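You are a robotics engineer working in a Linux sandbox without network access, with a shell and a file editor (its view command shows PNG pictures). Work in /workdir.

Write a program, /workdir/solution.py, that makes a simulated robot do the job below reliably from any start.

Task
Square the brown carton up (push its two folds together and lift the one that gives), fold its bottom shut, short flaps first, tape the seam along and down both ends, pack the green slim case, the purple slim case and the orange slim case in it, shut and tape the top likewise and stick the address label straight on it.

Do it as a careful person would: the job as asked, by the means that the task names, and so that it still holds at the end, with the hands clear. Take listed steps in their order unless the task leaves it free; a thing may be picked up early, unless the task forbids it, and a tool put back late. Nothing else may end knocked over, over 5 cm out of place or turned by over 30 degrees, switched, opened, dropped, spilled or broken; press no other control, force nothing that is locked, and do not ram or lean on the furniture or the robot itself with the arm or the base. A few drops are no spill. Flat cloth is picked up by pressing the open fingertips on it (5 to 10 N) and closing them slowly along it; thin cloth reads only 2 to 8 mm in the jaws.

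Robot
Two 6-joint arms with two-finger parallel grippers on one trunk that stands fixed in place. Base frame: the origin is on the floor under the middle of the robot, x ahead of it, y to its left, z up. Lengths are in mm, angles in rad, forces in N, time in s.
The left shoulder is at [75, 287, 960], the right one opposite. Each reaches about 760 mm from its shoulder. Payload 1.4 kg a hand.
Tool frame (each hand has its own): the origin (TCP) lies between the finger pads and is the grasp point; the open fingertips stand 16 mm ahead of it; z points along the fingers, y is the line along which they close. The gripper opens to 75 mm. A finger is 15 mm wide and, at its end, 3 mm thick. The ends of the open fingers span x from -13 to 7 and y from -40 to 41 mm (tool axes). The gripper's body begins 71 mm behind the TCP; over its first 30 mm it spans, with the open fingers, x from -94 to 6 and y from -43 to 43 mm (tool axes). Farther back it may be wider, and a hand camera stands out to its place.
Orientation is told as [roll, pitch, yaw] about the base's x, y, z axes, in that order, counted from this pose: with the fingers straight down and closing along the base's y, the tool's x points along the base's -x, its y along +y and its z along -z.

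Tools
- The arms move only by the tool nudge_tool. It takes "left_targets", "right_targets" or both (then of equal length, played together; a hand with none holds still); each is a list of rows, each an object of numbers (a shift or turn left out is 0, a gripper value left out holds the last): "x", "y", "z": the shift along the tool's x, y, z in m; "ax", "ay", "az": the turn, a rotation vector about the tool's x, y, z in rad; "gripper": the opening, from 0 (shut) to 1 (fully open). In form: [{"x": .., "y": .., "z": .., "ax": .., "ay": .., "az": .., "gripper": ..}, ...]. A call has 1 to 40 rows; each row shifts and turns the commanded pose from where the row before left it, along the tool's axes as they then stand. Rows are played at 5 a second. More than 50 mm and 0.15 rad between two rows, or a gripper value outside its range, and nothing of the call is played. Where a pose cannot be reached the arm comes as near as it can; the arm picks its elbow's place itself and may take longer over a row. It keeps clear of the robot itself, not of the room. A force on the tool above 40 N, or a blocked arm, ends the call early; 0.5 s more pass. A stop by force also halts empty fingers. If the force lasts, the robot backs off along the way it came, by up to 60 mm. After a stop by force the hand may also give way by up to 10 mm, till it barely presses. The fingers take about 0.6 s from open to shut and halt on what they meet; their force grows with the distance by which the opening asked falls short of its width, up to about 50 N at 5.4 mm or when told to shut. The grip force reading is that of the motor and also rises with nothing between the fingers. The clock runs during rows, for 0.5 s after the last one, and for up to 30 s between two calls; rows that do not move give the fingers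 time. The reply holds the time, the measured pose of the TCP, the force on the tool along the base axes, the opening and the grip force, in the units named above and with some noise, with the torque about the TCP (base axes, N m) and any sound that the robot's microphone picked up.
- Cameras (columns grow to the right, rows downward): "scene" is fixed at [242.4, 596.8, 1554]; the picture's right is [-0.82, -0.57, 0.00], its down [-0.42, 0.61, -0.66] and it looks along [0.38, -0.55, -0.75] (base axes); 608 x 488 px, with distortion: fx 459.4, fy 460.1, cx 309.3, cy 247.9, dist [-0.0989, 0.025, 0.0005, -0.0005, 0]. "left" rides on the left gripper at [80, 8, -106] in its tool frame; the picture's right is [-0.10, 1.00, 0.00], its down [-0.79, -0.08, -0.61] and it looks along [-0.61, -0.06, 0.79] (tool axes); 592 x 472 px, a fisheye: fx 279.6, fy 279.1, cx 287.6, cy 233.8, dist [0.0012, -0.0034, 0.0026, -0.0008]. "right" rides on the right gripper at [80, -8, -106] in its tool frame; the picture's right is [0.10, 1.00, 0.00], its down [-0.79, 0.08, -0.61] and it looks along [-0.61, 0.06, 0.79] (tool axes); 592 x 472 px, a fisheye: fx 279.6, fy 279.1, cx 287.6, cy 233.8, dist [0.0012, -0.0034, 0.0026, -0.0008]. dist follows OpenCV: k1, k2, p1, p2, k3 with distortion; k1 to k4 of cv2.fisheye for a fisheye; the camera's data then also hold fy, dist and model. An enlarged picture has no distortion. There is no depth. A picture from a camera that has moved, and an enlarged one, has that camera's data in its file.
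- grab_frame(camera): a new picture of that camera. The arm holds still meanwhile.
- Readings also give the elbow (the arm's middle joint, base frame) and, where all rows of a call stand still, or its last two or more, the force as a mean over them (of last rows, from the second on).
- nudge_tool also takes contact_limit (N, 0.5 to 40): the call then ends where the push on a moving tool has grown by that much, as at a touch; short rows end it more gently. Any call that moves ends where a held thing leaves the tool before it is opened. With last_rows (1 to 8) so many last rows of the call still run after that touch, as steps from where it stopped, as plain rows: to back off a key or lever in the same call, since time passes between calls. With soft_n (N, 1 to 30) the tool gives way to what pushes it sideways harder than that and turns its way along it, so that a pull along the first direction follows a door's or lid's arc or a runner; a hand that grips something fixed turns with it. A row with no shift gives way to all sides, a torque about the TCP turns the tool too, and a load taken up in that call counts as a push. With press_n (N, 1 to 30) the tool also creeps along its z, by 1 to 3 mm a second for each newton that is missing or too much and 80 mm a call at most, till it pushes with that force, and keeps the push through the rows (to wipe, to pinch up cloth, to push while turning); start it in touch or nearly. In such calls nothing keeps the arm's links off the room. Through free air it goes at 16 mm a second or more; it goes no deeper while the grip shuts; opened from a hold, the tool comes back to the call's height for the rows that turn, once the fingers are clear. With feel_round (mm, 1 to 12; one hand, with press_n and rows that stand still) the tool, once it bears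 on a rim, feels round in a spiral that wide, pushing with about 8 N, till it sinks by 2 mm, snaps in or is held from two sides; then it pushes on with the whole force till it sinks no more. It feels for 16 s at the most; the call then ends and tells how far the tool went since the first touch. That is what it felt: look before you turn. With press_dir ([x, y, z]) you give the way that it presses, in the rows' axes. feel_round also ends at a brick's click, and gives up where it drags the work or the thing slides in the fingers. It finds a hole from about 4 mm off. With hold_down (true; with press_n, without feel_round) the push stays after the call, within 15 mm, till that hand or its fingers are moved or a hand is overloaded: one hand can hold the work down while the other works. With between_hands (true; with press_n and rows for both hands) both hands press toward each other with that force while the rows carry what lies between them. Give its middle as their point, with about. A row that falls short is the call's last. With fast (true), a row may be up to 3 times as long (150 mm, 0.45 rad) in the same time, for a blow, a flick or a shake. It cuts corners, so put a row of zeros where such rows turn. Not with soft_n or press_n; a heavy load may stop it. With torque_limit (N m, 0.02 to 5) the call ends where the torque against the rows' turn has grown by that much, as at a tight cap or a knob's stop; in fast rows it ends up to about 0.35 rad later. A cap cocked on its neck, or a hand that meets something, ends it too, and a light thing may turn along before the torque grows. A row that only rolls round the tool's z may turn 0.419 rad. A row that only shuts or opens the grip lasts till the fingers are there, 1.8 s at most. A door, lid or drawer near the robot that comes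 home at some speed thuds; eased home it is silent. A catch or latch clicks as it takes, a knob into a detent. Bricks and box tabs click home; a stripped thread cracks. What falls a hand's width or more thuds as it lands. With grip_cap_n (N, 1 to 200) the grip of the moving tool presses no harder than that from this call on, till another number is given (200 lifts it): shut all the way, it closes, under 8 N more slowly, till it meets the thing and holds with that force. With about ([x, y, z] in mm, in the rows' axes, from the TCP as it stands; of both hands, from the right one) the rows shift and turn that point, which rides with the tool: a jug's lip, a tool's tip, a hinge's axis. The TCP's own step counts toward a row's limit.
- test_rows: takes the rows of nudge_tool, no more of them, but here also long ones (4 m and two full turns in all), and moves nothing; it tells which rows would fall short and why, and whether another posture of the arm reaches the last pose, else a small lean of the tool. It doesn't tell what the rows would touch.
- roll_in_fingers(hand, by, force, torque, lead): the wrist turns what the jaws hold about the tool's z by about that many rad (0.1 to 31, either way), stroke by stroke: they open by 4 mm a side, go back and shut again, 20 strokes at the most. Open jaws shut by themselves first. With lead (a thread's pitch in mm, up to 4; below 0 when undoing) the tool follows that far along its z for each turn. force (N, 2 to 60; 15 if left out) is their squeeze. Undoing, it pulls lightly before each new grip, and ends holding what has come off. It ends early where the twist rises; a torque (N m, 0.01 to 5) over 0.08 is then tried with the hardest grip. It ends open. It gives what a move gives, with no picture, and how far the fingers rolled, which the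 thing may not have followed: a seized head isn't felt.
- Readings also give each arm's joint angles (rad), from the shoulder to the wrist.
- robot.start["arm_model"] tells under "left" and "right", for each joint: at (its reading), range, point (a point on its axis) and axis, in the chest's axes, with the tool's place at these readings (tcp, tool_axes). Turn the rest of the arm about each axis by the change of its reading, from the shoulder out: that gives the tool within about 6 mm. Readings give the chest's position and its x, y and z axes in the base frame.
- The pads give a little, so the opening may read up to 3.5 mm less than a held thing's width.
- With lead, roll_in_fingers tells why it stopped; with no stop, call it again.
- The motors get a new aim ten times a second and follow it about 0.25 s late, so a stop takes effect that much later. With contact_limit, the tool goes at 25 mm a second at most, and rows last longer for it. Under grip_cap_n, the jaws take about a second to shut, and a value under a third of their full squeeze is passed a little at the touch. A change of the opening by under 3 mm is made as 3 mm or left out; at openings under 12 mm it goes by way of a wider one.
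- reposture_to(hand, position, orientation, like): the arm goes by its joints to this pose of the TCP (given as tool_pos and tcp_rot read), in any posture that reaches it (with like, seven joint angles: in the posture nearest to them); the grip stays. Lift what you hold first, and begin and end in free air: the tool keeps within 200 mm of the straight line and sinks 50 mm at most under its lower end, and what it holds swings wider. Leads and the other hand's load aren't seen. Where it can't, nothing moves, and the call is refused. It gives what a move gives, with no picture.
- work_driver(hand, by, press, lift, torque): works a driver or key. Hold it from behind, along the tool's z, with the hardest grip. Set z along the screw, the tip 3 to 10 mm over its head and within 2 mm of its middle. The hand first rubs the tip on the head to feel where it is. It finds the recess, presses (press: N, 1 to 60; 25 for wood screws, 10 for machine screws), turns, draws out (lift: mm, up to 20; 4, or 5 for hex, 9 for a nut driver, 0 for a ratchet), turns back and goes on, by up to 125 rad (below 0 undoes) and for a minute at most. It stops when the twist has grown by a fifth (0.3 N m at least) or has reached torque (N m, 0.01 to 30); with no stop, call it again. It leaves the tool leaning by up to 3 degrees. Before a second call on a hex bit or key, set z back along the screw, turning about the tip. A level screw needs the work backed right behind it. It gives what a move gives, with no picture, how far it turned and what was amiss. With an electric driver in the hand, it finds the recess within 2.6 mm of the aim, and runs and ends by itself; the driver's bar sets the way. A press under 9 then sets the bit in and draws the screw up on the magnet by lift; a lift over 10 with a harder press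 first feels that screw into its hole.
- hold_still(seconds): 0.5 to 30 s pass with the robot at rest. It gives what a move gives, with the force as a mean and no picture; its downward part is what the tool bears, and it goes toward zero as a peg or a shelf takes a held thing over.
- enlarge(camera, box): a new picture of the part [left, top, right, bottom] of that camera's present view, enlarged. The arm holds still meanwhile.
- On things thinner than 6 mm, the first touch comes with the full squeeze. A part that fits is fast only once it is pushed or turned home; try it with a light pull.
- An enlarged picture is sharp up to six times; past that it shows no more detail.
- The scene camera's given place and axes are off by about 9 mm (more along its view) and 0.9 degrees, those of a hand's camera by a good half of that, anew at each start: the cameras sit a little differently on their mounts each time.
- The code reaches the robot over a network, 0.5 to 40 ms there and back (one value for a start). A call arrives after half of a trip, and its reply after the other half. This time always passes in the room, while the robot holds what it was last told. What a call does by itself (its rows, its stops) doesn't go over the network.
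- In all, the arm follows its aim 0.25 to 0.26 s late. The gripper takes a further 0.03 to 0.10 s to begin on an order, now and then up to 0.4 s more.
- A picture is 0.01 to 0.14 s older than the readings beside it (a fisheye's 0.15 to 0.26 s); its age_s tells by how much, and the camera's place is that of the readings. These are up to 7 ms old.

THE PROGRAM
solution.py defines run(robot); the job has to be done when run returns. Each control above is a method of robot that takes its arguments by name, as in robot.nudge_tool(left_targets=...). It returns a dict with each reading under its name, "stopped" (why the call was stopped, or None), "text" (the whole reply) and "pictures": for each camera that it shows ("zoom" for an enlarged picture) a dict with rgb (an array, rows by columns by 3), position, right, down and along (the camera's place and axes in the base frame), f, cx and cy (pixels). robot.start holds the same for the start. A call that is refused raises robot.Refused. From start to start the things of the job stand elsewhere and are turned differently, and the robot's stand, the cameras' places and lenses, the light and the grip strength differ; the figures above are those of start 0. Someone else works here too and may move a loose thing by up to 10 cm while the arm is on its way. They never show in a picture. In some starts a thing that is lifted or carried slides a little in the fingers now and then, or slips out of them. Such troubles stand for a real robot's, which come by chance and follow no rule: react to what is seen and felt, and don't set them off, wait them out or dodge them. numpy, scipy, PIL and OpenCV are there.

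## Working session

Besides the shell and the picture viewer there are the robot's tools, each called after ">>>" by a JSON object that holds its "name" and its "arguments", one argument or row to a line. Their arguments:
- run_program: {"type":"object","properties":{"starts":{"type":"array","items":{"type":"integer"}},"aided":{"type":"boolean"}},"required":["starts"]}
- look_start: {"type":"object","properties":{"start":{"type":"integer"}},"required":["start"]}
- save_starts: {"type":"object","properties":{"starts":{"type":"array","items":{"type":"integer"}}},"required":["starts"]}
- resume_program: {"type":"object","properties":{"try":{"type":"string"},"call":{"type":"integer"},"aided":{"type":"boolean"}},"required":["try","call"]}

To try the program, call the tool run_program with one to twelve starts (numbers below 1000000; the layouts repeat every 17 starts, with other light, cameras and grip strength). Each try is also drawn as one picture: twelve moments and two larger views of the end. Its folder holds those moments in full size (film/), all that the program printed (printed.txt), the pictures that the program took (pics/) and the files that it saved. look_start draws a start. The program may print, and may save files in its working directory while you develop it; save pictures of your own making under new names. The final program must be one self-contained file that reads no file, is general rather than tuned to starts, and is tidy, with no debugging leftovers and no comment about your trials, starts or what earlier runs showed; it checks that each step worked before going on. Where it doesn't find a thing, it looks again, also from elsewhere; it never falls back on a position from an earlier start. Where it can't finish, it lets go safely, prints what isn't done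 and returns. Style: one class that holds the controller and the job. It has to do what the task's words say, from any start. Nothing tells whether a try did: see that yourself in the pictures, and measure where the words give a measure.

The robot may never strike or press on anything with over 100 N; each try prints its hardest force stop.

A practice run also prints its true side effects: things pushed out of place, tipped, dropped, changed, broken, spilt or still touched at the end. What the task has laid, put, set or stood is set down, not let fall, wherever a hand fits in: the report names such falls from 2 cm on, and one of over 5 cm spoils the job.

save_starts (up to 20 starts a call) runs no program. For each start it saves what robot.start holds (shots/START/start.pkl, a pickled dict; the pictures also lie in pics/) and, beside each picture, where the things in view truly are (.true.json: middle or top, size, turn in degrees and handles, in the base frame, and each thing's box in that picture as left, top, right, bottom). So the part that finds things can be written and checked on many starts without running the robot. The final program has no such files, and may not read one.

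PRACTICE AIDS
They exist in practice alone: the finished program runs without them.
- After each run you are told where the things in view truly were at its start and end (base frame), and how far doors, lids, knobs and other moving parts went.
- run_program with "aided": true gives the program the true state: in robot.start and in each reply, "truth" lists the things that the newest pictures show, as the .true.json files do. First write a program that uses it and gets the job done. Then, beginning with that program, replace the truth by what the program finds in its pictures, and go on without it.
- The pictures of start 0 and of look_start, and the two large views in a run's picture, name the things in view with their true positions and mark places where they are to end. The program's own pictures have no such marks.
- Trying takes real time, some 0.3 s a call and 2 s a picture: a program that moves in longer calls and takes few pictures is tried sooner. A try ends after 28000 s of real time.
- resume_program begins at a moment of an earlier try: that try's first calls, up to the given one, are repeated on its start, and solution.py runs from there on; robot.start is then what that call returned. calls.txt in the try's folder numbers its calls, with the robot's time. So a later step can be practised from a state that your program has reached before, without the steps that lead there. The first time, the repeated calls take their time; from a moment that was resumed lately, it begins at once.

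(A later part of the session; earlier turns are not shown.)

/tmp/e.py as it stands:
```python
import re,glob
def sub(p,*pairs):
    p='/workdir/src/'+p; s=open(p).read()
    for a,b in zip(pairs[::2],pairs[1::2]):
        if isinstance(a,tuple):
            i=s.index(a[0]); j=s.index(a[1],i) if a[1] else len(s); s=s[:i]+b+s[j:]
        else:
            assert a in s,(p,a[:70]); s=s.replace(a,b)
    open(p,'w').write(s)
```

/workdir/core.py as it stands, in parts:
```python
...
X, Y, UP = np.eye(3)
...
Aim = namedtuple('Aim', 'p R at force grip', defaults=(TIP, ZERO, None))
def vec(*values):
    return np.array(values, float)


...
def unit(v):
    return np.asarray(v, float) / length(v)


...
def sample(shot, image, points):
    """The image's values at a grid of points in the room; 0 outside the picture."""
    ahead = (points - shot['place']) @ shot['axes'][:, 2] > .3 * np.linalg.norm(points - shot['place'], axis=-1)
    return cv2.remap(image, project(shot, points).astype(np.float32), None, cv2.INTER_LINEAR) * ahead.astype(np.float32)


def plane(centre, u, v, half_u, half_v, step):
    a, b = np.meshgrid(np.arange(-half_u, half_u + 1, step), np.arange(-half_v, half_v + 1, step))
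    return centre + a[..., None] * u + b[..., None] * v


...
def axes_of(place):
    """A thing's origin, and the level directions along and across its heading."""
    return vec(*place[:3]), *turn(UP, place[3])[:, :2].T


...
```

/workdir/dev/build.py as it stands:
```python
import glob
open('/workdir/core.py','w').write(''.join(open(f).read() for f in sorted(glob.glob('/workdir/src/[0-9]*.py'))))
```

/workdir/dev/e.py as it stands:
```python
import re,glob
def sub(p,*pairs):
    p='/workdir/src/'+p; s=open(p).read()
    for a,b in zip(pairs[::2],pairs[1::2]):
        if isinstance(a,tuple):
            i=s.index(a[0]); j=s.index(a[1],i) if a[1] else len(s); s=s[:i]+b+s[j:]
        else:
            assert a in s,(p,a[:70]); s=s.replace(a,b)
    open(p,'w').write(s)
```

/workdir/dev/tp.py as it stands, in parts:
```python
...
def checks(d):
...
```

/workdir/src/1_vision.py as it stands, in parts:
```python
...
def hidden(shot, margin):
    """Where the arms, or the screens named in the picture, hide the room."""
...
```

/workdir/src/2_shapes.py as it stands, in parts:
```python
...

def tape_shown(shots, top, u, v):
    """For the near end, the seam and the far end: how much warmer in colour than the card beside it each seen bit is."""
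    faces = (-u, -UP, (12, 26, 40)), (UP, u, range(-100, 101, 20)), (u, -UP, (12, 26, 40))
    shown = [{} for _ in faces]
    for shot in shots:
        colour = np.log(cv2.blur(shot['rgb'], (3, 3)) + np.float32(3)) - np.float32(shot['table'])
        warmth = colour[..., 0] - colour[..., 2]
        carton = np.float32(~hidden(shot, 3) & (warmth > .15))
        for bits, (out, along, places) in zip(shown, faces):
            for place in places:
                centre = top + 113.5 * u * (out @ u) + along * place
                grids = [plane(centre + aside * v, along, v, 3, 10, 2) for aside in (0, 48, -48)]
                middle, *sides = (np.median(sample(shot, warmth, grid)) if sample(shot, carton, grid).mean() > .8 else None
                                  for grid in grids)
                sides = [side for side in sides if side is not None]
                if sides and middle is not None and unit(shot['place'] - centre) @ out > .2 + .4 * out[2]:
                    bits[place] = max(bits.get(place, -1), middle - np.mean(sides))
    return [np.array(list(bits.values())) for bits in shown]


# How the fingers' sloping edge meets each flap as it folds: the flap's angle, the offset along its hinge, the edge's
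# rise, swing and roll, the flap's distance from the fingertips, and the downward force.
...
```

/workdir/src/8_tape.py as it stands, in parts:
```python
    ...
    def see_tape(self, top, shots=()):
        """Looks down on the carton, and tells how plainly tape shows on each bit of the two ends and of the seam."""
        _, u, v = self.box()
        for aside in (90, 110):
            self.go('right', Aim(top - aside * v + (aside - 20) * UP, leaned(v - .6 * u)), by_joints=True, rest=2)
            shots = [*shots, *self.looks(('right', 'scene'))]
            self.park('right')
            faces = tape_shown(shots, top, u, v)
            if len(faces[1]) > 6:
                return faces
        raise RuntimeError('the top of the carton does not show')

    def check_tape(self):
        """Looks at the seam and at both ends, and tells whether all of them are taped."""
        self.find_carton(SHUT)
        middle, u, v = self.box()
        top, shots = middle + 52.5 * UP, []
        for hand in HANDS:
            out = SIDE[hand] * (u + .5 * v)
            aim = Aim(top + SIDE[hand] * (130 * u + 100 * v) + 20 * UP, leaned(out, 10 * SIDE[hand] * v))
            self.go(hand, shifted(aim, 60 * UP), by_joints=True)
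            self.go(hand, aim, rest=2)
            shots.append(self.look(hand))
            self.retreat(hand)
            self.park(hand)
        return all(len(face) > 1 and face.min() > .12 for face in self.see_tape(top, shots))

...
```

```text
truly, parts that move: brown carton left bottom flap turns from 90 (shut) to 0 (open) degrees: 0 at the start, -0.9 to 116.2 on the way, 90 at the end; brown carton front bottom flap turns from 90 (shut) to 0 (open) degrees: 0 at the start, -6.1 to 90.3 on the way, 90.2 at the end; brown carton back bottom flap turns from 90 (shut) to 0 (open) degrees: 0 at the start, -6.9 to 90.3 on the way, 89.8 at the end; brown carton left wall turns from 90 (shut) to 0 (open) degrees: 2 at the start, 2 to 131.9 on the way, 89.8 at the end; brown carton right bottom flap turns from 90 (shut) to 0 (open) degrees: -0 at the start, -0.8 to 122.8 on the way, 90 at the end; brown carton back wall turns from 90 (shut) to 0 (open) degrees: 178 at the start, 48.1 to 178 on the way, 90.2 at the end; brown carton right wall turns from 90 (shut) to 0 (open) degrees: 2 at the start, 2 to 131.9 on the way, 89.8 at the end; brown carton left top flap turns from 90 (shut) to 0 (open) degrees: 0 at the start, 0 to 0.1 on the way, 0.1 at the end
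Trouble: the tape has a gap.
Trouble: the tape has a gap.
Trouble: the tape gun slipped in the fingers.
Trouble: the tape has a gap.
Not done: shutting and taping the bottom, turning the carton over, packing the cases, shutting and taping the top, sticking the label on.

start 57: the program ran to its end; ended at 1347 s after 890 calls; force stops 0; side effects: none; picture: runs/119_start57/film.png
truly, at the start (base frame, mm): green slim case middle [299.0, -258.0, 759.0], turned -104.0 degrees; brown carton inside top [470.0, 194.0, 828.0], turned -97.0 degrees; purple slim case middle [405.0, -214.0, 759.0], turned -85.0 degrees; orange slim case middle [536.0, -206.0, 759.0], turned -105.0 degrees; address label middle [666.0, -165.0, 815.0], turned -115.0 degrees; brown carton back bottom flap middle [400.0, 31.0, 752.0], turned to 0.0 degrees (shut 90.0, open 0.0); brown carton right bottom flap middle [401.0, 6.0, 745.0], turned to -0.0 degrees (shut 90.0, open 0.0); brown carton right wall middle [490.0, -5.0, 745.0], turned to 2.0 degrees (shut 90.0, open 0.0); brown carton front bottom flap middle [421.0, 200.0, 742.0], turned to 0.0 degrees (shut 90.0, open 0.0); brown carton back wall middle [493.0, 20.0, 752.0], turned to 178.0 degrees (shut 90.0, open 0.0); brown carton left bottom flap middle [428.0, 224.0, 749.0], turned to 0.0 degrees (shut 90.0, open 0.0); brown carton back top flap middle [586.0, 8.0, 752.0], turned to 0.0 degrees (shut 90.0, open 0.0); brown carton left wall middle [517.0, 213.0, 749.0], turned to 2.0 degrees (shut 90.0, open 0.0); label feeder middle [689.0, -176.0, 777.0], turned -115.0 degrees; brown carton front top flap middle [607.0, 177.0, 742.0], turned to 0.0 degrees (shut 90.0, open 0.0); brown carton left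 top flap middle [606.0, 202.0, 749.0], turned to 0.0 degrees (shut 90.0, open 0.0)
truly, at the end (base frame, mm): brown carton middle [349.0, 139.0, 792.0], turned 25.0 degrees; address label middle [370.0, 90.0, 845.0], turned -64.0 degrees; brown carton left top flap middle [324.0, 30.0, 839.0], turned to 89.9 degrees (shut 90.0, open 0.0); brown carton left wall middle [285.0, 12.0, 792.0], turned to 90.2 degrees (shut 90.0, open 0.0); red tape gun middle [437.0, 497.0, 769.0], turned 21.0 degrees; brown carton back top flap middle [404.0, 21.0, 843.0], turned to 90.0 degrees (shut 90.0, open 0.0); brown carton back wall middle [423.0, -18.0, 792.0], turned to 89.8 degrees (shut 90.0, open 0.0); brown carton front top flap middle [367.0, 100.0, 843.0], turned to 90.1 degrees (shut 90.0, open 0.0); brown carton right top flap middle [448.0, 90.0, 839.0], turned to 89.9 degrees (shut 90.0, open 0.0)
truly, parts that move: brown carton back bottom flap turns from 90 (shut) to 0 (open) degrees: 0 at the start, -6.7 to 90.3 on the way, 90 at the end; brown carton right bottom flap turns from 90 (shut) to 0 (open) degrees: -0 at the start, -1.2 to 121.8 on the way, 89.8 at the end; brown carton right wall turns from 90 (shut) to 0 (open) degrees: 2 at the start, 2 to 135 on the way, 90.2 at the end; brown carton front bottom flap turns from 90 (shut) to 0 (open) degrees: 0 at the start, -6.5 to 90.3 on the way, 90 at the end; brown carton back wall turns from 90 (shut) to 0 (open) degrees: 178 at the start, 45 to 178 on the way, 89.8 at the end; brown carton left bottom flap turns from 90 (shut) to 0 (open) degrees: 0 at the start, -0.3 to 116 on the way, 89.7 at the end; brown carton back top flap turns from 90 (shut) to 0 (open) degrees: 0 at the start, -6.2 to 90.3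 on the way, 90 at the end; brown carton left wall turns from 90 (shut) to 0 (open) degrees: 2 at the start, 2 to 135 on the way, 90.2 at the end
Trouble: the arms were stopped: stopped in row 7 (left hand): the held thing left the tool; the commanded pose is now the measured one.
The carton is packed, taped and labelled.

start 58: the program ran to its end; ended at 1984 s after 1331 calls; force stops 0; side effects: none; picture: runs/119_start58/film.png
truly, at the start (base frame, mm): brown carton middle [429.0, 213.0, 742.0], turned -95.0 degrees; green slim case middle [267.0, -225.0, 759.0], turned -90.0 degrees; brown carton inside top [385.0, 217.0, 828.0], turned -95.0 degrees; purple slim case middle [351.0, -225.0, 759.0], turned -90.0 degrees; orange slim case middle [435.0, -225.0, 759.0], turned -90.0 degrees; address label middle [555.0, -230.0, 815.0], turned -90.0 degrees; brown carton back bottom flap middle [320.0, 53.0, 752.0], turned to 0.0 degrees (shut 90.0, open 0.0); brown carton front bottom flap middle [336.0, 222.0, 742.0], turned to 0.0 degrees (shut 90.0, open 0.0); brown carton left bottom flap middle [342.0, 247.0, 749.0], turned to 0.0 degrees (shut 90.0, open 0.0); brown carton back wall middle [413.0, 44.0, 752.0], turned to 178.0 degrees (shut 90.0, open 0.0); brown carton left wall middle [432.0, 238.0, 749.0], turned to 2.0 degrees (shut 90.0, open 0.0); brown carton back top flap middle [507.0, 35.0, 752.0], turned to 0.0 degrees (shut 90.0, open 0.0); brown carton front top flap middle [523.0, 204.0, 742.0], turned to 0.0 degrees (shut 90.0, open 0.0); brown carton left top flap middle [521.0, 230.0, 749.0], turned to 0.0 degrees (shut 90.0, open 0.0); label feeder middle [581.0, -230.0, 777.0], turned -90.0 degrees; red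 tape gun middle [419.0, 434.0, 769.0], turned 10.0 degrees
truly, at the end (base frame, mm): brown carton middle [356.0, 136.0, 792.0], turned 19.0 degrees; address label middle [555.0, -230.0, 815.0], turned -90.0 degrees; red tape gun middle [413.0, 437.0, 769.0], turned 11.0 degrees; brown carton left top flap middle [320.0, 33.0, 839.0], turned to 89.9 degrees (shut 90.0, open 0.0); brown carton back top flap middle [401.0, 14.0, 843.0], turned to 90.1 degrees (shut 90.0, open 0.0); brown carton back wall middle [415.0, -27.0, 792.0], turned to 90.8 degrees (shut 90.0, open 0.0); brown carton left wall middle [280.0, 18.0, 792.0], turned to 89.2 degrees (shut 90.0, open 0.0); label feeder middle [581.0, -230.0, 777.0], turned -90.0 degrees; brown carton front top flap middle [370.0, 95.0, 843.0], turned to 90.2 degrees (shut 90.0, open 0.0); brown carton right top flap middle [450.0, 77.0, 839.0], turned to 89.9 degrees (shut 90.0, open 0.0)
truly, parts that move: brown carton back bottom flap turns from 90 (shut) to 0 (open) degrees: 0 at the start, -7.1 to 90.3 on the way, 90 at the end; brown carton front bottom flap turns from 90 (shut) to 0 (open) degrees: 0 at the start, -6.7 to 90.3 on the way, 90 at the end; brown carton left bottom flap turns from 90 (shut) to 0 (open) degrees: 0 at the start, -0.3 to 115.4 on the way, 89.7 at the end; brown carton back wall turns from 90 (shut) to 0 (open) degrees: 178 at the start, 45 to 178 on the way, 90.8 at the end; brown carton left wall turns from 90 (shut) to 0 (open) degrees: 2 at the start, 2 to 135 on the way, 89.2 at the end; brown carton back top flap turns from 90 (shut) to 0 (open) degrees: 0 at the start, -7.4 to 90.3 on the way, 90.1 at the end; brown carton front top flap turns from 90 (shut) to 0 (open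) degrees: 0 at the start, -7.5 to 90.3 on the way, 90.2 at the end; brown carton left top flap turns from 90 (shut) to 0 (open) degrees: 0 at the start, -1.2 to 118.5 on the way, 89.9 at the end
Trouble: the tape has a gap.
Trouble: the tape has a gap.
Trouble: the tape has a gap.
Trouble: the tape has a gap.
Not done: shutting and taping the top, sticking the label on.

start 60: the program ran to its end; ended at 1259 s after 829 calls; force stops 0; side effects: none; picture: runs/119_start60/film.png
truly, at the start (base frame, mm): green slim case middle [353.0, -253.0, 759.0], turned -96.0 degrees; brown carton inside top [480.0, 176.0, 828.0], turned -117.0 degrees; purple slim case middle [445.0, -263.0, 759.0], turned -79.0 degrees; orange slim case middle [582.0, -227.0, 759.0], turned -90.0 degrees; address label middle [727.0, -215.0, 815.0], turned -111.0 degrees; brown carton back bottom flap middle [358.0, 48.0, 752.0], turned to 0.0 degrees (shut 90.0, open 0.0); brown carton right bottom flap middle [350.0, 24.0, 745.0], turned to -0.0 degrees (shut 90.0, open 0.0); brown carton back wall middle [441.0, 5.0, 752.0], turned to 178.0 degrees (shut 90.0, open 0.0); brown carton front bottom flap middle [436.0, 199.0, 742.0], turned to 0.0 degrees (shut 90.0, open 0.0); brown carton right wall middle [429.0, -17.0, 745.0], turned to 2.0 degrees (shut 90.0, open 0.0); brown carton left bottom flap middle [451.0, 220.0, 749.0], turned to 0.0 degrees (shut 90.0, open 0.0); brown carton left wall middle [531.0, 178.0, 749.0], turned to 2.0 degrees (shut 90.0, open 0.0); brown carton back top flap middle [524.0, -38.0, 752.0], turned to 0.0 degrees (shut 90.0, open 0.0); brown carton front top flap middle [603.0, 113.0, 742.0], turned to 0.0 degrees (shut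 90.0, open 0.0); brown carton left top flap middle [611.0, 137.0, 749.0], turned to 0.0 degrees (shut 90.0, open 0.0)
truly, at the end (base frame, mm): brown carton middle [346.0, 139.0, 876.0], turned -157.0 degrees; green slim case middle [353.0, -253.0, 759.0], turned -96.0 degrees; brown carton inside top [380.0, 59.0, 921.0], turned -157.0 degrees; purple slim case middle [445.0, -263.0, 759.0], turned -79.0 degrees; orange slim case middle [582.0, -227.0, 759.0], turned -90.0 degrees; address label middle [727.0, -215.0, 815.0], turned -111.0 degrees; brown carton right bottom flap middle [317.0, 33.0, 923.0], turned to 89.9 degrees (shut 90.0, open 0.0); brown carton back wall middle [415.0, -20.0, 876.0], turned to 89.7 degrees (shut 90.0, open 0.0); brown carton right wall middle [278.0, 16.0, 876.0], turned to 90.3 degrees (shut 90.0, open 0.0); brown carton back bottom flap middle [398.0, 20.0, 927.0], turned to 90.0 degrees (shut 90.0, open 0.0); brown carton right top flap middle [278.0, 16.0, 787.0], turned to 1.0 degrees (shut 90.0, open 0.0); brown carton back top flap middle [415.0, -19.0, 783.0], turned to 1.1 degrees (shut 90.0, open 0.0); brown carton front bottom flap middle [363.0, 100.0, 927.0], turned to 90.2 degrees (shut 90.0, open 0.0); brown carton front top flap middle [346.0, 139.0, 783.0], turned to 0.5 degrees (shut 90.0, open 0.0)
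truly, parts that move: brown carton back bottom flap turns from 90 (shut) to 0 (open) degrees: 0 at the start, -7.3 to 90.3 on the way, 90 at the end; brown carton right bottom flap turns from 90 (shut) to 0 (open) degrees: -0 at the start, -0 to 123.8 on the way, 89.9 at the end; brown carton back wall turns from 90 (shut) to 0 (open) degrees: 178 at the start, 45 to 178 on the way, 89.7 at the end; brown carton front bottom flap turns from 90 (shut) to 0 (open) degrees: 0 at the start, -6.4 to 90.3 on the way, 90.2 at the end; brown carton right wall turns from 90 (shut) to 0 (open) degrees: 2 at the start, 2 to 135 on the way, 90.3 at the end; brown carton left bottom flap turns from 90 (shut) to 0 (open) degrees: 0 at the start, -0.5 to 114.1 on the way, 89.9 at the end; brown carton left wall turns from 90 (shut) to 0 (open) degrees: 2 at the start, 2 to 135 on the way, 90.3 at the end; brown carton back top flap turns from 90 (shut) to 0 (open) degrees: 0 at the start, -1.3 to 8 on the way, 1.1 at the end
Trouble: the arms were stopped: stopped in row 10 (left hand): the held thing left the tool; the commanded pose is now the measured one.
Trouble: the tape has a gap.
Trouble: the tape has a gap.
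Trouble: the tape has a gap.
Not done: shutting and taping the bottom, turning the carton over, packing the cases, shutting and taping the top, sticking the label on.

start 66: the program ran to its end; ended at 1729 s after 1157 calls; force stops 0; side effects: none; picture: runs/119_start66/film.png
truly, at the start (base frame, mm): brown carton middle [447.0, 240.0, 742.0], turned -103.0 degrees; green slim case middle [306.0, -162.0, 759.0], turned -98.0 degrees; brown carton inside top [404.0, 250.0, 828.0], turned -103.0 degrees; purple slim case middle [440.0, -188.0, 759.0], turned -172.0 degrees; orange slim case middle [641.0, 48.0, 759.0], turned -72.0 degrees; address label middle [625.0, -177.0, 815.0], turned -114.0 degrees; brown carton back bottom flap middle [319.0, 95.0, 752.0], turned to 0.0 degrees (shut 90.0, open 0.0); brown carton right bottom flap middle [317.0, 69.0, 745.0], turned to -0.0 degrees (shut 90.0, open 0.0); brown carton right wall middle [405.0, 50.0, 745.0], turned to 2.0 degrees (shut 90.0, open 0.0); brown carton back wall middle [410.0, 74.0, 752.0], turned to 178.0 degrees (shut 90.0, open 0.0); brown carton front bottom flap middle [356.0, 261.0, 742.0], turned to 0.0 degrees (shut 90.0, open 0.0); brown carton back top flap middle [502.0, 54.0, 752.0], turned to 0.0 degrees (shut 90.0, open 0.0); brown carton left bottom flap middle [365.0, 284.0, 749.0], turned to 0.0 degrees (shut 90.0, open 0.0); brown carton left wall middle [453.0, 265.0, 749.0], turned to 2.0 degrees (shut 90.0, open 0.0); brown carton front top flap middle [539.0, 220.0, 742.0], turned to 0.0 degrees (shut 90.0, open 0.0); brown carton left top flap middle [541.0, 245.0, 749.0], turned to 0.0 degrees (shut 90.0, open 0.0)
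truly, at the end (base frame, mm): brown carton middle [337.0, 162.0, 792.0], turned 24.0 degrees; address label middle [357.0, 115.0, 845.0], turned -68.0 degrees; brown carton left top flap middle [309.0, 55.0, 839.0], turned to 89.9 degrees (shut 90.0, open 0.0); brown carton left wall middle [270.0, 38.0, 792.0], turned to 89.8 degrees (shut 90.0, open 0.0); brown carton back top flap middle [390.0, 43.0, 843.0], turned to 90.1 degrees (shut 90.0, open 0.0); brown carton back wall middle [407.0, 3.0, 792.0], turned to 90.2 degrees (shut 90.0, open 0.0); brown carton front top flap middle [355.0, 123.0, 843.0], turned to 90.2 degrees (shut 90.0, open 0.0); red tape gun middle [501.0, 501.0, 769.0], turned 20.0 degrees; brown carton right top flap middle [435.0, 110.0, 839.0], turned to 89.9 degrees (shut 90.0, open 0.0)
truly, parts that move: brown carton back bottom flap turns from 90 (shut) to 0 (open) degrees: 0 at the start, -5 to 90.3 on the way, 90 at the end; brown carton right bottom flap turns from 90 (shut) to 0 (open) degrees: -0 at the start, -0.4 to 123.6 on the way, 89.7 at the end; brown carton right wall turns from 90 (shut) to 0 (open) degrees: 2 at the start, 2 to 134.7 on the way, 89.8 at the end; brown carton back wall turns from 90 (shut) to 0 (open) degrees: 178 at the start, 45.3 to 178 on the way, 90.2 at the end; brown carton front bottom flap turns from 90 (shut) to 0 (open) degrees: 0 at the start, -6.3 to 90.3 on the way, 90 at the end; brown carton back top flap turns from 90 (shut) to 0 (open) degrees: 0 at the start, -6.6 to 90.3 on the way, 90.1 at the end; brown carton left bottom flap turns from 90 (shut) to 0 (open) degrees: 0 at the start, -1 to 117.4 on the way, 89.7 at the end; brown carton left wall turns from 90 (shut) to 0 (open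) degrees: 2 at the start, 2 to 134.7 on the way, 89.8 at the end
Trouble: the arms were stopped: stopped in row 2 (left hand): the arm was blocked; the commanded pose is now the measured one.
The carton is packed, taped and labelled.
```

```bash
cd /workdir; cat dev/tp.py | head -30; for k in 51 52 54 55 56 57 58 60 66; do echo -n "$k: "; grep -A1 -E "^      lag [0-9]+ 3[0-9] " runs/119_start$k/trace.txt | grep heard | sed 's/.*heard: //; s/rip/r/g; s/, //g' | tr '\n' ' '; echo; done
```

```text
import sys,glob,pickle,re
sys.path.insert(0,'/workdir')
from core import *
np.set_printoptions(precision=2,suppress=True,linewidth=220)
def checks(d):
    place=None; out=[]
    for l in open(d+'/trace.txt'):
        m=re.match(r'follow#(\d+) standing_shape \[(.*?)\]',l)
        if m: place=vec(*m[2].split(',')); n=int(m[1])
        if l.startswith('-- check_tape'):
            fs=[f for f in glob.glob(d+'/p*.pkl') if n<int(f.split('/p')[-1].split('_')[0])<n+22]
            fs=sorted(fs,key=lambda f:int(f.split('/p')[-1].split('_')[0]))[:3]
            out.append((n,place,[pickle.load(open(f,'rb')) for f in fs],l.split()[-1]))
    return out
def unfold(shot,top,u,v):
    o=[]
    for c,a,hl in((top-113.5*u-50*UP,UP,50),(top,u,114),(top+113.5*u-50*UP,-UP,50)):
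        g=plane(c,a,v,hl,75,1); o.append(np.dstack([sample(shot,shot['rgb'][:,:,k].astype(np.float32),g) for k in(2,1,0)]))
    return np.hstack(o).astype(np.uint8)
if __name__=='__main__':
    rows=[]
    for a in sys.argv[1:]:
        d,*sel=a.split(':')
        for i,(n,place,shots,res) in enumerate(checks('/workdir/runs/'+d)):
            if sel and str(i) not in sel[0]: continue
            m,u,v=axes_of(place); top=m+52.5*UP
            print(d,i,n,res,*tape_shown(shots,top,u,v))
            rows.append(np.hstack([unfold(s,top,u,v) for s in shots]))
    cv2.imwrite('/workdir/dev/a.png',np.vstack(rows))
51: rr rr rr rsnaprr rsnaprr rsnaprr rsnaprr 
52: rr rr rrr rsnaprr rsnaprrr 
54: rr rr rrr rrr 
55: rr rr rrr rr 
56: rr rr r 
57: rr rr 
58: rr rsnaprsnaprr rr rsnaprsnaprrr rr 
60: rr rr rr 
66: rr rrrr rrr 
```

```bash
cd /workdir; sed -i 's/\[:3\]$/[:3]/' dev/tp.py; python3 dev/tp.py 119_start54:0 119_start55:01 119_start57:0 119_start60:0 119_start58:01 | cut -c1-230; grep -h "heard" runs/113_start4[0369]/trace.txt | grep -B0 -c rip; dev/T 119_start55 290 345 | cut -c1-140 | grep -E "roll \[|heard|near_end|gun" | head -40
```

```text
119_start54 0 352 False [0.93 0.94 0.91] [ 0.65 -0.07  0.1   0.34  0.5   0.58  0.62] [0.28 0.24 0.22]
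119_start55 0 365 False [0.97 0.95 1.  ] [-0.   -0.14  0.02  0.3   0.47  0.56  0.61  0.64] [0.33 0.27 0.27]
119_start55 1 399 False [0.94 0.9  0.9 ] [ 0.01 -0.12  0.02  0.28  0.45  0.55  0.6   0.64] [0.35 0.29 0.27]
119_start57 0 382 True [1.   1.   0.98] [ 0.01 -0.16 -0.02  0.25  0.45  0.54  0.59  0.62] [0.31 0.28 0.26]
119_start60 0 442 False [0.99 0.94 0.89] [ 0.03 -0.2  -0.18  0.08  0.33  0.48  0.57  0.62] [0.29 0.26 0.24]
119_start58 0 372 True [0.83 0.79 0.54] [ 0.63  0.35  0.06 -0.15 -0.13  0.12  0.35  0.5   0.57  0.6 ] [0.29 0.25 0.23]
119_start58 1 799 False [0.21 0.16 0.09] [ 0.63  0.34  0.22 -0.05 -0.19 -0.07  0.18  0.41  0.52  0.58] [0.26 0.22 0.19]
59
spot tape gun [397,334,739,100] d[-1,2,0] q0.83
#296 take_gun l p[386,379,799] e[-3,0,-1] r[0,0,0] F[0,0,1] g60 m0.48
#299 take_gun l p[387,378,763] e[-3,-1,-2] r[0,0,0] F[0,0,1] g60 m0.48
#302 take_gun l p[389,378,766] e[0,-1,1] r[0,0,0] F[0,0,-1] g22 m0.48
#303 fetch_gun l p[390,376,894] e[1,-3,-1] r[-1,0,0] F[0,1,0] g22 m0.48
#304 tape_near_end l p[258,114,1005] e[1,-6,1] r[0,0,-1] F[-2,4,2] g22 m0.38
    gun [2.5 0.  0.2] q0.90
  #306>> heard: rip, rip
#306 tape_near_end l p[310,23,946] e[-2,-1,3] r[0,0,0] F[1,-1,-3] g22 m0.59
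#306 tape_near_end r p[384,96,931] e[-3,5,0] r[0,0,0] F[1,-1,-11] g0 m0.32
-- tape_near_end None
    gun [-0.5  0.   3.2] q1.00
    roll [-94,0,21] [1,-2,-4] [6,35,2] [] 
  #309>> heard: rip
    roll [-94,7,14] [1,-3,-9] [6,35,2] ['rip'] 
  #310>> heard: rip
    roll [-76,-4,14] [1,2,-6] [6,35,2] ['rip'] 
  #311>> heard: rip
    roll [-61,-2,15] [1,3,-8] [6,35,2] ['rip'] 
    roll [-59,1,16] [1,2,-10] [6,35,2] [] 
    roll [-53,2,14] [2,1,-9] [19,-95,45] [] 
  #315>> heard: rip
    roll [-29,0,15] [1,2,-8] [20,-95,45] ['rip'] 
  #316>> heard: rip
    roll [-11,1,14] [1,2,-9] [20,-95,45] ['rip'] 
  #317>> heard: rip
    roll [12,0,14] [1,3,-8] [20,-95,45] ['rip'] 
  #318>> heard: rip
    roll [30,1,14] [1,2,-9] [20,-95,45] ['rip'] 
  #319>> heard: rip
    roll [55,4,13] [1,0,-9] [20,-95,45] ['rip'] 
  #320>> heard: rip
    roll [67,-1,10] [1,0,-9] [20,-95,45] ['rip'] 
  #321>> heard: rip
    roll [79,-5,10] [1,0,-9] [20,-96,46] ['rip'] 
  #322>> heard: rip
    roll [92,-7,12] [1,1,-9] [20,-96,45] ['rip'] 
    gun [0.  0.  3.5] q0.99
    roll [97,-4,11] [1,0,-9] [-116,1,-7] [] 
    roll [99,-5,11] [1,0,-9] [-116,1,-7] [] 
```

View /workdir/dev/a.png

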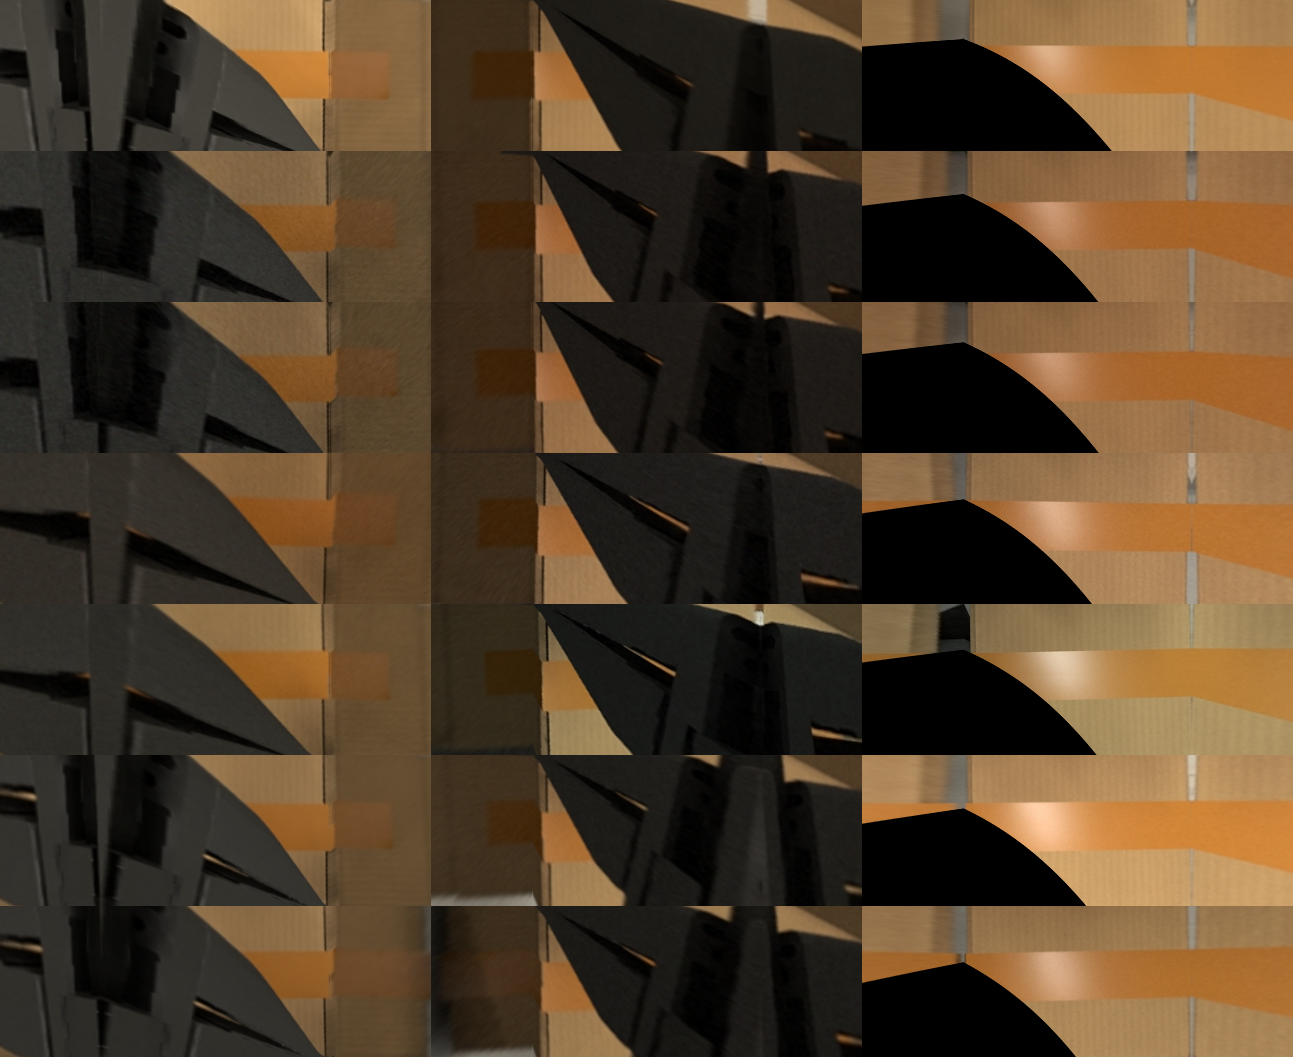

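```bash
cd /workdir; cat > /tmp/tt.py <<'E'
import sys; sys.path[:0]=['/workdir','/workdir/dev']
from tp import *
def prof(shot,top,u,v):
    colour=np.log(cv2.blur(shot['rgb'],(3,3))+np.float32(3)); o=[]
    ok=np.float32(~hidden(shot,3))
    for p in range(-100,101,20):
        gs=[plane(top+u*p+a*v,u,v,3,10,2) for a in(0,48,-48)]
        if min(sample(shot,ok,g).mean() for g in gs)<.8: o.append('   ---   '); continue
        m=[[np.median(sample(shot,np.ascontiguousarray(colour[...,c]),g)) for c in range(3)] for g in gs]; d=np.array(m[0])-np.mean(m[1:],0)
        o.append('%3.0f,%3.0f,%3.0f'%tuple(100*d))
    return ' |'.join(o)
for d in sys.argv[1:]:
    for n,place,shots,res in checks('/workdir/runs/'+d)[:9:3]:
        m,u,v=axes_of(place); print(d[-2:],prof(shots[2],m+52.5*UP,u,v))
E
python3 /tmp/tt.py 119_start5{1,2,4,5,6,7,8} 119_start6{0,6}; ls runs/119_start60 | grep -E "p4[45].*png"; ls runs/119_start55 | grep -E "p3[67].*png"
```

```text
51    ---    |   ---    |   ---    |   ---    |   ---    |   ---    |  3,  4,  5 |  3,  3,  4 |  0,  1,  2 |  1,  2,  3 |  1,  1,  2
51    ---    |   ---    |   ---    |   ---    |   ---    | 25, 25, 39 | 16,  9,  9 | 11, -3,-21 |  9, -9,-38 |  7,-12,-47 |  5,-14,-54
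51    ---    |   ---    |   ---    |   ---    |   ---    | 26, 26, 41 | 18, 11, 12 | 11, -2,-18 |  8, -8,-36 |  7,-11,-46 |  5,-14,-52
52    ---    |   ---    |   ---    |   ---    |   ---    | 13,  2,-10 |  9, -8,-35 |  9,-10,-45 |  8,-12,-50 |  7,-13,-55 |  6,-14,-57
52    ---    |   ---    |   ---    |   ---    |   ---    | 19, 16, 23 | 11, -0,-10 |  7,-10,-35 |  6,-12,-46 |  7,-12,-50 |  7,-13,-54
52    ---    |   ---    |   ---    |   ---    |   ---    | 19, 15, 23 | 11, -1,-12 |  7,-10,-36 |  6,-12,-46 |  7,-12,-51 |  6,-13,-55
54    ---    |   ---    |   ---    |   ---    |   ---    |   ---    | 12, -3,-23 | 10, -7,-40 |  8,-10,-51 |  7,-12,-56 |  6,-14,-59
54    ---    |   ---    |   ---    |   ---    |   ---    |   ---    | 12, -2,-21 | 10, -7,-39 |  8,-11,-49 |  7,-12,-54 |  6,-13,-58
55    ---    |   ---    |   ---    |   ---    |   ---    |   ---    | 12, -2,-18 | 11, -7,-36 |  8,-10,-47 |  7,-13,-54 |  6,-14,-57
55    ---    |   ---    |   ---    |   ---    |   ---    | 22, 19, 24 | 14,  2, -9 | 10, -6,-33 |  9,-10,-46 |  7,-13,-53 |  6,-14,-57
55    ---    |   ---    |   ---    |   ---    |   ---    | 20, 15, 17 | 12, -0,-15 | 10, -7,-36 |  9,-10,-47 |  6,-13,-55 |  7,-13,-56
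56    ---    |   ---    |   ---    |   ---    |   ---    | 19, 13, 13 | 12, -2,-20 | 10, -8,-39 |  9,-10,-49 |  7,-13,-54 |  7,-15,-58
56    ---    |   ---    |   ---    |   ---    |   ---    | 19, 14, 16 | 12, -2,-18 | 10, -7,-37 |  9,-10,-48 |  7,-13,-53 |  6,-15,-57
57    ---    |   ---    |   ---    |   ---    |   ---    | 22, 19, 24 | 13,  1,-11 | 10, -7,-35 |  9,-10,-46 |  7,-12,-52 |  6,-13,-56
58    ---    |   ---    |   ---    |   ---    |   ---    | 17,  9,  5 | 11, -4,-24 | 10, -8,-40 |  8,-10,-49 |  8,-12,-52 |  6,-14,-56
58    ---    |   ---    |   ---    |   ---    | 29, 31, 48 | 22, 19, 28 | 12,  0, -8 |  8, -9,-34 |  8,-12,-45 |  8,-12,-51 |  7,-13,-56
58    ---    |   ---    |   ---    |   ---    | 29, 31, 48 | 22, 19, 28 | 12,  1, -7 |  8, -9,-33 |  7,-11,-45 |  7,-12,-51 |  7,-13,-55
60    ---    |   ---    |   ---    |   ---    |   ---    |   ---    | 19, 11, 10 | 14, -1,-20 | 11, -7,-38 |  8,-11,-49 |  6,-14,-56
60    ---    |   ---    |   ---    |   ---    |   ---    | 32, 34, 52 | 21, 14, 17 | 14,  1,-15 |  9, -9,-39 |  7,-11,-49 |  6,-14,-56
66    ---    |   ---    |   ---    |   ---    |   ---    | 13,  2, -8 |  9, -7,-31 |  9, -9,-42 |  7,-12,-49 |  6,-13,-52 |  6,-14,-53
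p440_left.png
p441_right.png
p442_scene.png
p445_left.png
p451_right.png
p456_right.png
p457_scene.png
p363_left.png
p364_right.png
p365_scene.png
p368_left.png
p374_right.png
p379_right.png
```

```bash
cd /workdir/dev; python3 - <<'E'
from e import *
sub('2_shapes.py',('def tape_shown','# How the fingers'),'''def tape_shown(shots, top, u, v):
    """For the near end, the seam and the far end: how much warmer or shinier than the card beside it each seen bit is."""
    faces = (-u, -UP, (12, 26, 40)), (UP, u, range(-100, 101, 20)), (u, -UP, (12, 26, 40))
    shown = [{} for _ in faces]
    for shot in shots:
        red, _, blue = cv2.split(np.log(cv2.blur(shot['rgb'], (3, 3)) + np.float32(3)) - np.float32(shot['table']))
        free = np.float32(~hidden(shot, 3))
        for bits, (out, along, places) in zip(shown, faces):
            for place in places:
                centre = top + 113.5 * u * (out @ u) + along * place
                grids = [plane(centre + aside * v, along, v, 3, 10, 2) for aside in (0, 48, -48)]
                middle, *sides = (vec(*(np.median(sample(shot, image, grid)) for image in (red, blue)), sample(shot, free, grid).mean())
                                  for grid in grids)
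                sides = [side for side in sides if side[2] > .8 and side[0] - side[1] > .15]
                if sides and middle[2] > .8 and unit(shot['place'] - centre) @ out > .2 + .4 * out[2]:
                    redder, bluer, _ = middle - np.mean(sides, 0)
                    bits[place] = max(bits.get(place, -1), redder - (min(bluer, 0) if out[2] else bluer))
    return [np.array(list(bits.values())) for bits in shown]


''')
sub('8_tape.py',"face.min() > .12","face.min() > .1","Aim(top - aside * v + (aside - 20) * UP,","Aim(top - aside * v - 20 * u + (aside - 20) * UP,")
E
cd /workdir; python3 dev/build.py; python3 dev/tp.py 119_start5{1,2,3,4,5,6,7,8} 119_start6{0,6} | cut -c4-200 | awk 'NR%2==1'; for k in 51 53 66; do grep -E "ERR|>> st" runs/119_start$k/log.txt | cut -c1-230; done
```

```text
_start51 0 422 False [1.   0.99 0.39] [0.27 0.08 0.12 0.1  0.03 0.03 0.   0.01 0.01] [-0.01  0.    0.  ]
_start51 2 582 True [0.96 0.92 0.5 ] [0.33 0.34 0.26 0.29 0.46 0.55 0.59 0.62] [0.36 0.31 0.32]
_start51 4 1117 False [0.93 0.91 0.95] [0.61 0.07 0.33 0.25 0.16 0.33 0.48 0.54] [0.32 0.29 0.27]
_start51 6 1296 False [0.92 0.98 0.93] [0.61 0.41 0.07 0.32 0.26 0.18 0.29 0.45 0.52] [0.33 0.29 0.27]
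_start52 1 799 False [0.08 0.05 0.01] [0.62 0.29 0.24 0.31 0.18 0.25 0.43 0.53 0.58] [0.27 0.22 0.19]
_start52 3 945 False [0.17 0.1  0.04] [0.61 0.31 0.22 0.31 0.19 0.22 0.42 0.53 0.58] [0.29 0.24 0.2 ]
_start52 5 1135 False [ 0.08  0.04 -0.01] [0.62 0.28 0.23 0.3  0.18 0.24 0.43 0.53 0.57] [0.26 0.21 0.2 ]
_start53 0 342 False [0.98 0.91 0.79] [0.07 0.06 0.04 0.02 0.03 0.03 0.04 0.02] [0. 0. 0.]
_start53 2 510 False [0.98 0.98 0.88] [0.06 0.05 0.04 0.03 0.03 0.03 0.04 0.02] [-0.01  0.    0.  ]
_start54 1 386 False [0.96 0.93 0.87] [0.64 0.27 0.3  0.22 0.37 0.51 0.59 0.63] [0.25 0.21 0.2 ]
_start54 3 534 False [0.98 0.96 0.92] [0.65 0.24 0.3  0.23 0.33 0.48 0.57 0.61] [0.26 0.22 0.21]
_start54 5 699 False [0.92 0.97 0.91] [0.64 0.24 0.28 0.21 0.35 0.5  0.57 0.63] [0.26 0.23 0.22]
_start55 1 399 False [0.94 0.91 0.89] [0.24 0.31 0.24 0.28 0.45 0.55 0.61 0.63] [0.34 0.29 0.27]
_start55 3 554 False [0.98 0.89 0.9 ] [0.21 0.32 0.22 0.23 0.43 0.55 0.59 0.63] [0.32 0.26 0.27]
_start55 5 725 False [0.97 0.94 0.95] [0.22 0.3  0.25 0.25 0.45 0.53 0.6  0.64] [0.31 0.28 0.25]
_start56 0 363 False [0.91 0.88 0.88] [0.26 0.32 0.19 0.31 0.49 0.57 0.61 0.65] [0.28 0.27 0.26]
_start56 2 528 False [0.94 0.91 0.86] [0.25 0.31 0.19 0.3  0.48 0.56 0.61 0.64] [0.3  0.25 0.25]
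_start56 4 664 False [0.99 0.94 0.9 ] [0.27 0.31 0.21 0.36 0.5  0.58 0.62 0.64] [0.33 0.29 0.26]
_start57 0 382 True [0.99 1.   0.98] [0.25 0.33 0.22 0.25 0.45 0.54 0.59 0.62] [0.31 0.29 0.27]
_start58 0 372 True [0.82 0.79 0.53] [0.62 0.37 0.27 0.35 0.32 0.17 0.35 0.5  0.57 0.6 ] [0.29 0.25 0.22]
_start58 2 833 False [0.27 0.18 0.09] [0.62 0.38 0.24 0.26 0.35 0.23 0.16 0.4  0.52 0.57] [0.27 0.23 0.22]
_start58 4 986 False [0.23 0.17 0.06] [0.63 0.39 0.26 0.26 0.36 0.23 0.17 0.4  0.52 0.59] [0.28 0.24 0.21]
_start58 6 1164 False [0.25 0.16 0.04] [0.62 0.4  0.24 0.27 0.29 0.22 0.19 0.41 0.53 0.58] [0.25 0.2  0.19]
_start60 0 442 False [0.99 0.93 0.9 ] [0.23 0.35 0.35 0.19 0.33 0.49 0.57 0.62] [0.29 0.26 0.24]
_start60 2 612 False [0.96 0.93 0.83] [0.23 0.37 0.33 0.22 0.28 0.47 0.57 0.63] [0.32 0.26 0.23]
_start60 4 780 False [1.03 0.98 0.94] [0.22 0.38 0.33 0.21 0.28 0.46 0.56 0.62] [0.33 0.29 0.27]
_start66 1 929 False [0.82 0.8  0.78] [ 0.4   0.06  0.06  0.02  0.01  0.02  0.01  0.   -0.  ] [-0.01  0.   -0.  ]
ERR #322 the tape did not take ['tape_seam:1400'] TRUE [444,61,876,29] B l90 r90 f90 b89 sq90 T l0 r1 f-0 b6
ERR #393 the tape did not take ['tape_seam:1400'] TRUE [446,56,876,29] B l90 r90 f90 b90 sq90 T l0 r1 f1 b5
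ERR #565 the tape has a gap ['seal:1489'] TRUE [446,53,876,28] B l90 r90 f90 b90 sq90 T l0 r1 f1 b1
ERR #709 the hand did not get down round the purple case ['take_case:1587'] TRUE [427,23,792,1] B l90 r90 f90 b90 sq90 T l-1 r-0 f0 b1
ERR #750 the hand did not get down round the purple case ['take_case:1587'] TRUE [427,23,792,1] B l90 r90 f90 b90 sq90 T l-1 r-0 f0 b1
ERR #1100 the tape has a gap ['seal:1489'] TRUE [436,64,792,31] B l90 r90 f90 b90 sq90 T l90 r90 f90 b90
ERR #1177 the tape did not take ['tape_seam:1400'] TRUE [436,64,792,31] B l90 r90 f90 b90 sq90 T l90 r90 f90 b90
ERR #1267 the tape did not take ['tape_seam:1400'] TRUE [436,64,792,31] B l90 r90 f90 b90 sq90 T l90 r90 f90 b90
ERR #1357 the tape did not take ['tape_seam:1400'] TRUE [436,64,792,31] B l90 r90 f90 b90 sq90 T l90 r90 f90 b90
  #313>> stopped in row 3 (left hand): the arm was blocked; the commanded pose is now the measured one
ERR #313 the arms were stopped: stopped in row 3 (left hand): the arm was blocked; the commanded pose is now the measured one ['tape_seam:1399', 'lay:1357', '_ro:105', 'roll:1344', 'move:36', 'move:695'] TRUE [382,70,876,27] B l90
ERR #399 a thing kept moving ['seal:1483', 'fetch_gun:1306', 'take_gun:1265', 'come_to:902'] TRUE [380,71,876,27] B l90 r90 f90 b90 sq90 T l0 r1 f2 b0
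  #481>> stopped in row 2 (left hand): the arm was blocked; the commanded pose is now the measured one
ERR #481 the arms were stopped: stopped in row 2 (left hand): the arm was blocked; the commanded pose is now the measured one ['tape_seam:1399', 'lay:1357', '_ro:105', 'roll:1344', 'move:36', 'move:695'] TRUE [377,72,876,28] B l90
  #569>> stopped in row 3 (left hand): the arm was blocked; the commanded pose is now the measured one
ERR #569 the arms were stopped: stopped in row 3 (left hand): the arm was blocked; the commanded pose is now the measured one ['tape_seam:1399', 'lay:1357', '_ro:105', 'roll:1344', 'move:36', 'move:695'] TRUE [376,71,876,29] B l90
  #900>> stopped in row 2 (left hand): the arm was blocked; the commanded pose is now the measured one
ERR #900 the arms were stopped: stopped in row 2 (left hand): the arm was blocked; the commanded pose is now the measured one ['tape_seam:1399', 'lay:1357', '_ro:105', 'roll:1344', 'move:36', 'move:695'] TRUE [374,82,792,28] B l90
```

```bash
cd /workdir; x(){ awk -v a="$2" -v b="$3" '{ if (match($0,/^#[0-9]+/)) n=substr($0,2,RLENGTH-1)+0; if (n>=a && n<=b) print }' runs/$1/trace.txt | grep -E "roll \[|lag|STOP|gun \[|near_end:" | sed -E 's/ t[0-9]+ / /; s/<.* ([lr]) p/ \1 p/' | cut -c1-${4:-120}; }; x 119_start53 303 313 75; echo; x 119_start66 890 900 75; echo; x 119_start51 312 321 100 | grep -v lag; x 119_start51 1160 1176 100 | grep -v lag; ls runs/119_start52 | grep -E "p8[01].*png"
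```

```text
      lag 306 10 [5,14,22] 26 0.08 F [-0.2, -0.4, -6.7] 6.7 [0,-23,-53] 58 
      lag 307 22 [-3,0,38] 38 0.11 F [-0.6, 1.0, -7.8] 7.9 [0,-23,-53] 58 0
#307 tape_near_end:1379 l p[243,107,995] e[-4,-3,-7] r[0,1,-1] F[-1,3,3] g2
    gun [-0.2  0.   4.8] q0.99
      lag 309 33 [-2,1,21] 21 0.08 F [3.2, -2.1, 1.1] 4.0 [0,-23,-54] 59 0.
#309 tape_near_end:1388 l p[302,14,942] e[0,-1,1] r[0,0,0] F[0,0,-2] g22 m0
#309 tape_near_end:1388 r p[381,84,929] e[-2,5,1] r[1,0,0] F[1,-1,-11] g0 m
    gun [-1.   0.   4.2] q0.99
      lag 311 2 [-1,-3,8] 8 0.04 F [-1.3, 1.4, -2.5] 3.1 [0,-23,-54] 59 0.2
    roll [-91,1,11] [0,2,-2] [11,31,2] [] 
      lag 312 4 [-17,11,-68] 71 0.27 F [1.6, -0.6, 9.8] 9.9 [0,-23,-54] 59 
    roll [-88,-3,12] [-1,5,-7] [11,31,2] ['rip'] 
      lag 313 3 [-12,12,-68] 70 0.29 F [-1.0, 0.9, -1.1] 1.7 [1,-25,-57] 62
      lag 315 20 [-3,1,19] 19 0.10 F [0.6, -0.4, -3.0] 3.1 [-1,-2,-1] 2 0.0

      lag 891 10 [6,10,22] 24 0.08 F [-0.6, -0.3, -6.6] 6.6 [-7,-25,-49] 55
      lag 892 21 [-4,-3,37] 37 0.12 F [0.8, 2.1, -8.9] 9.2 [-7,-25,-50] 56 
#892 tape_near_end:1379 l p[236,128,913] e[-2,0,-4] r[0,1,-1] F[0,0,1] g22 
    gun [0.2 0.  3.9] q0.99
      lag 894 33 [2,-2,12] 12 0.06 F [-1.6, -0.7, 2.6] 3.1 [-7,-25,-49] 56 
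#894 tape_near_end:1388 l p[297,34,857] e[-1,-1,1] r[0,0,0] F[1,-1,-3] g22 
#894 tape_near_end:1388 r p[375,103,846] e[-1,1,-2] r[0,-1,0] F[0,0,-11] g0
    gun [2.5 0.  3.7] q1.00
      lag 896 2 [2,-4,8] 9 0.03 F [-3.8, 1.6, -1.2] 4.3 [-7,-25,-49] 56 0.1
    roll [-91,0,13] [0,0,-4] [9,26,4] [] 
      lag 897 3 [-9,5,-38] 39 0.18 F [0.2, -1.6, 1.2] 2.0 [-7,-25,-49] 56 0
    roll [-88,0,17] [0,-2,-11] [9,26,4] [] 
      lag 898 3 [-3,2,-26] 26 0.12 F [-4.0, 1.2, 2.3] 4.8 [-7,-25,-49] 56 0
    roll [-85,-1,14] [0,2,-6] [9,26,4] ['rip'] 
      lag 899 3 [-10,11,-53] 55 0.22 F [-2.0, -0.5, 4.8] 5.2 [-7,-25,-49] 5
    roll [-67,-3,16] [0,5,-7] [9,26,4] ['rip'] 
      lag 900 2 [-17,18,-76] 80 0.32 F [-1.1, -0.2, 0.1] 1.1 [-6,-26,-52] 5
      lag 902 20 [-2,2,11] 12 0.07 F [0.5, -2.8, -1.6] 3.3 [-2,2,8] 9 0.00 

#314 tape_near_end:1379 l p[290,110,1000] e[-1,-4,0] r[0,0,0] F[-1,2,1] g22 m0.36
    gun [-1.6  0.   3.7] q0.99
#316 tape_near_end:1388 l p[345,22,939] e[-5,1,-1] r[1,1,0] F[2,-2,-4] g22 m0.64
#316 tape_near_end:1388 r p[426,88,929] e[-1,2,0] r[0,-1,0] F[1,0,-11] g0 m0.33
    gun [-4.5  0.   0.8] q0.98
    roll [-90,0,16] [0,-1,-3] [8,27,3] [] 
    roll [-89,-3,19] [0,1,-8] [8,27,3] [] 
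    roll [-86,-3,19] [1,3,-8] [9,26,3] [] 
    roll [-66,0,19] [1,3,-9] [8,26,3] [] 
spot tape gun [437,338,726,102] d[-4,-4,1] q0.87
#1169 tape_near_end:1379 l p[280,104,916] e[-1,-3,-1] r[0,0,-1] F[-1,2,2] g22 m0.29
    gun [-0.5  0.   5.4] q1.00
#1171 tape_near_end:1388 l p[343,15,854] e[-3,-3,-1] r[0,0,-1] F[-1,2,-1] g22 m0.36
#1171 tape_near_end:1388 r p[422,94,844] e[-2,2,0] r[0,1,0] F[1,0,-11] g0 m0.41
    gun [-1.2  0.   5.2] q1.00
    roll [-93,-1,16] [0,2,-4] [14,27,3] ['rip'] 
    roll [-93,2,18] [1,-2,-13] [15,27,3] [] 
    roll [-80,0,15] [1,1,-7] [15,27,3] [] 
    roll [-63,-2,16] [1,3,-8] [15,27,3] [] 
p802_left.png
p808_right.png
p813_right.png
p814_scene.png
```

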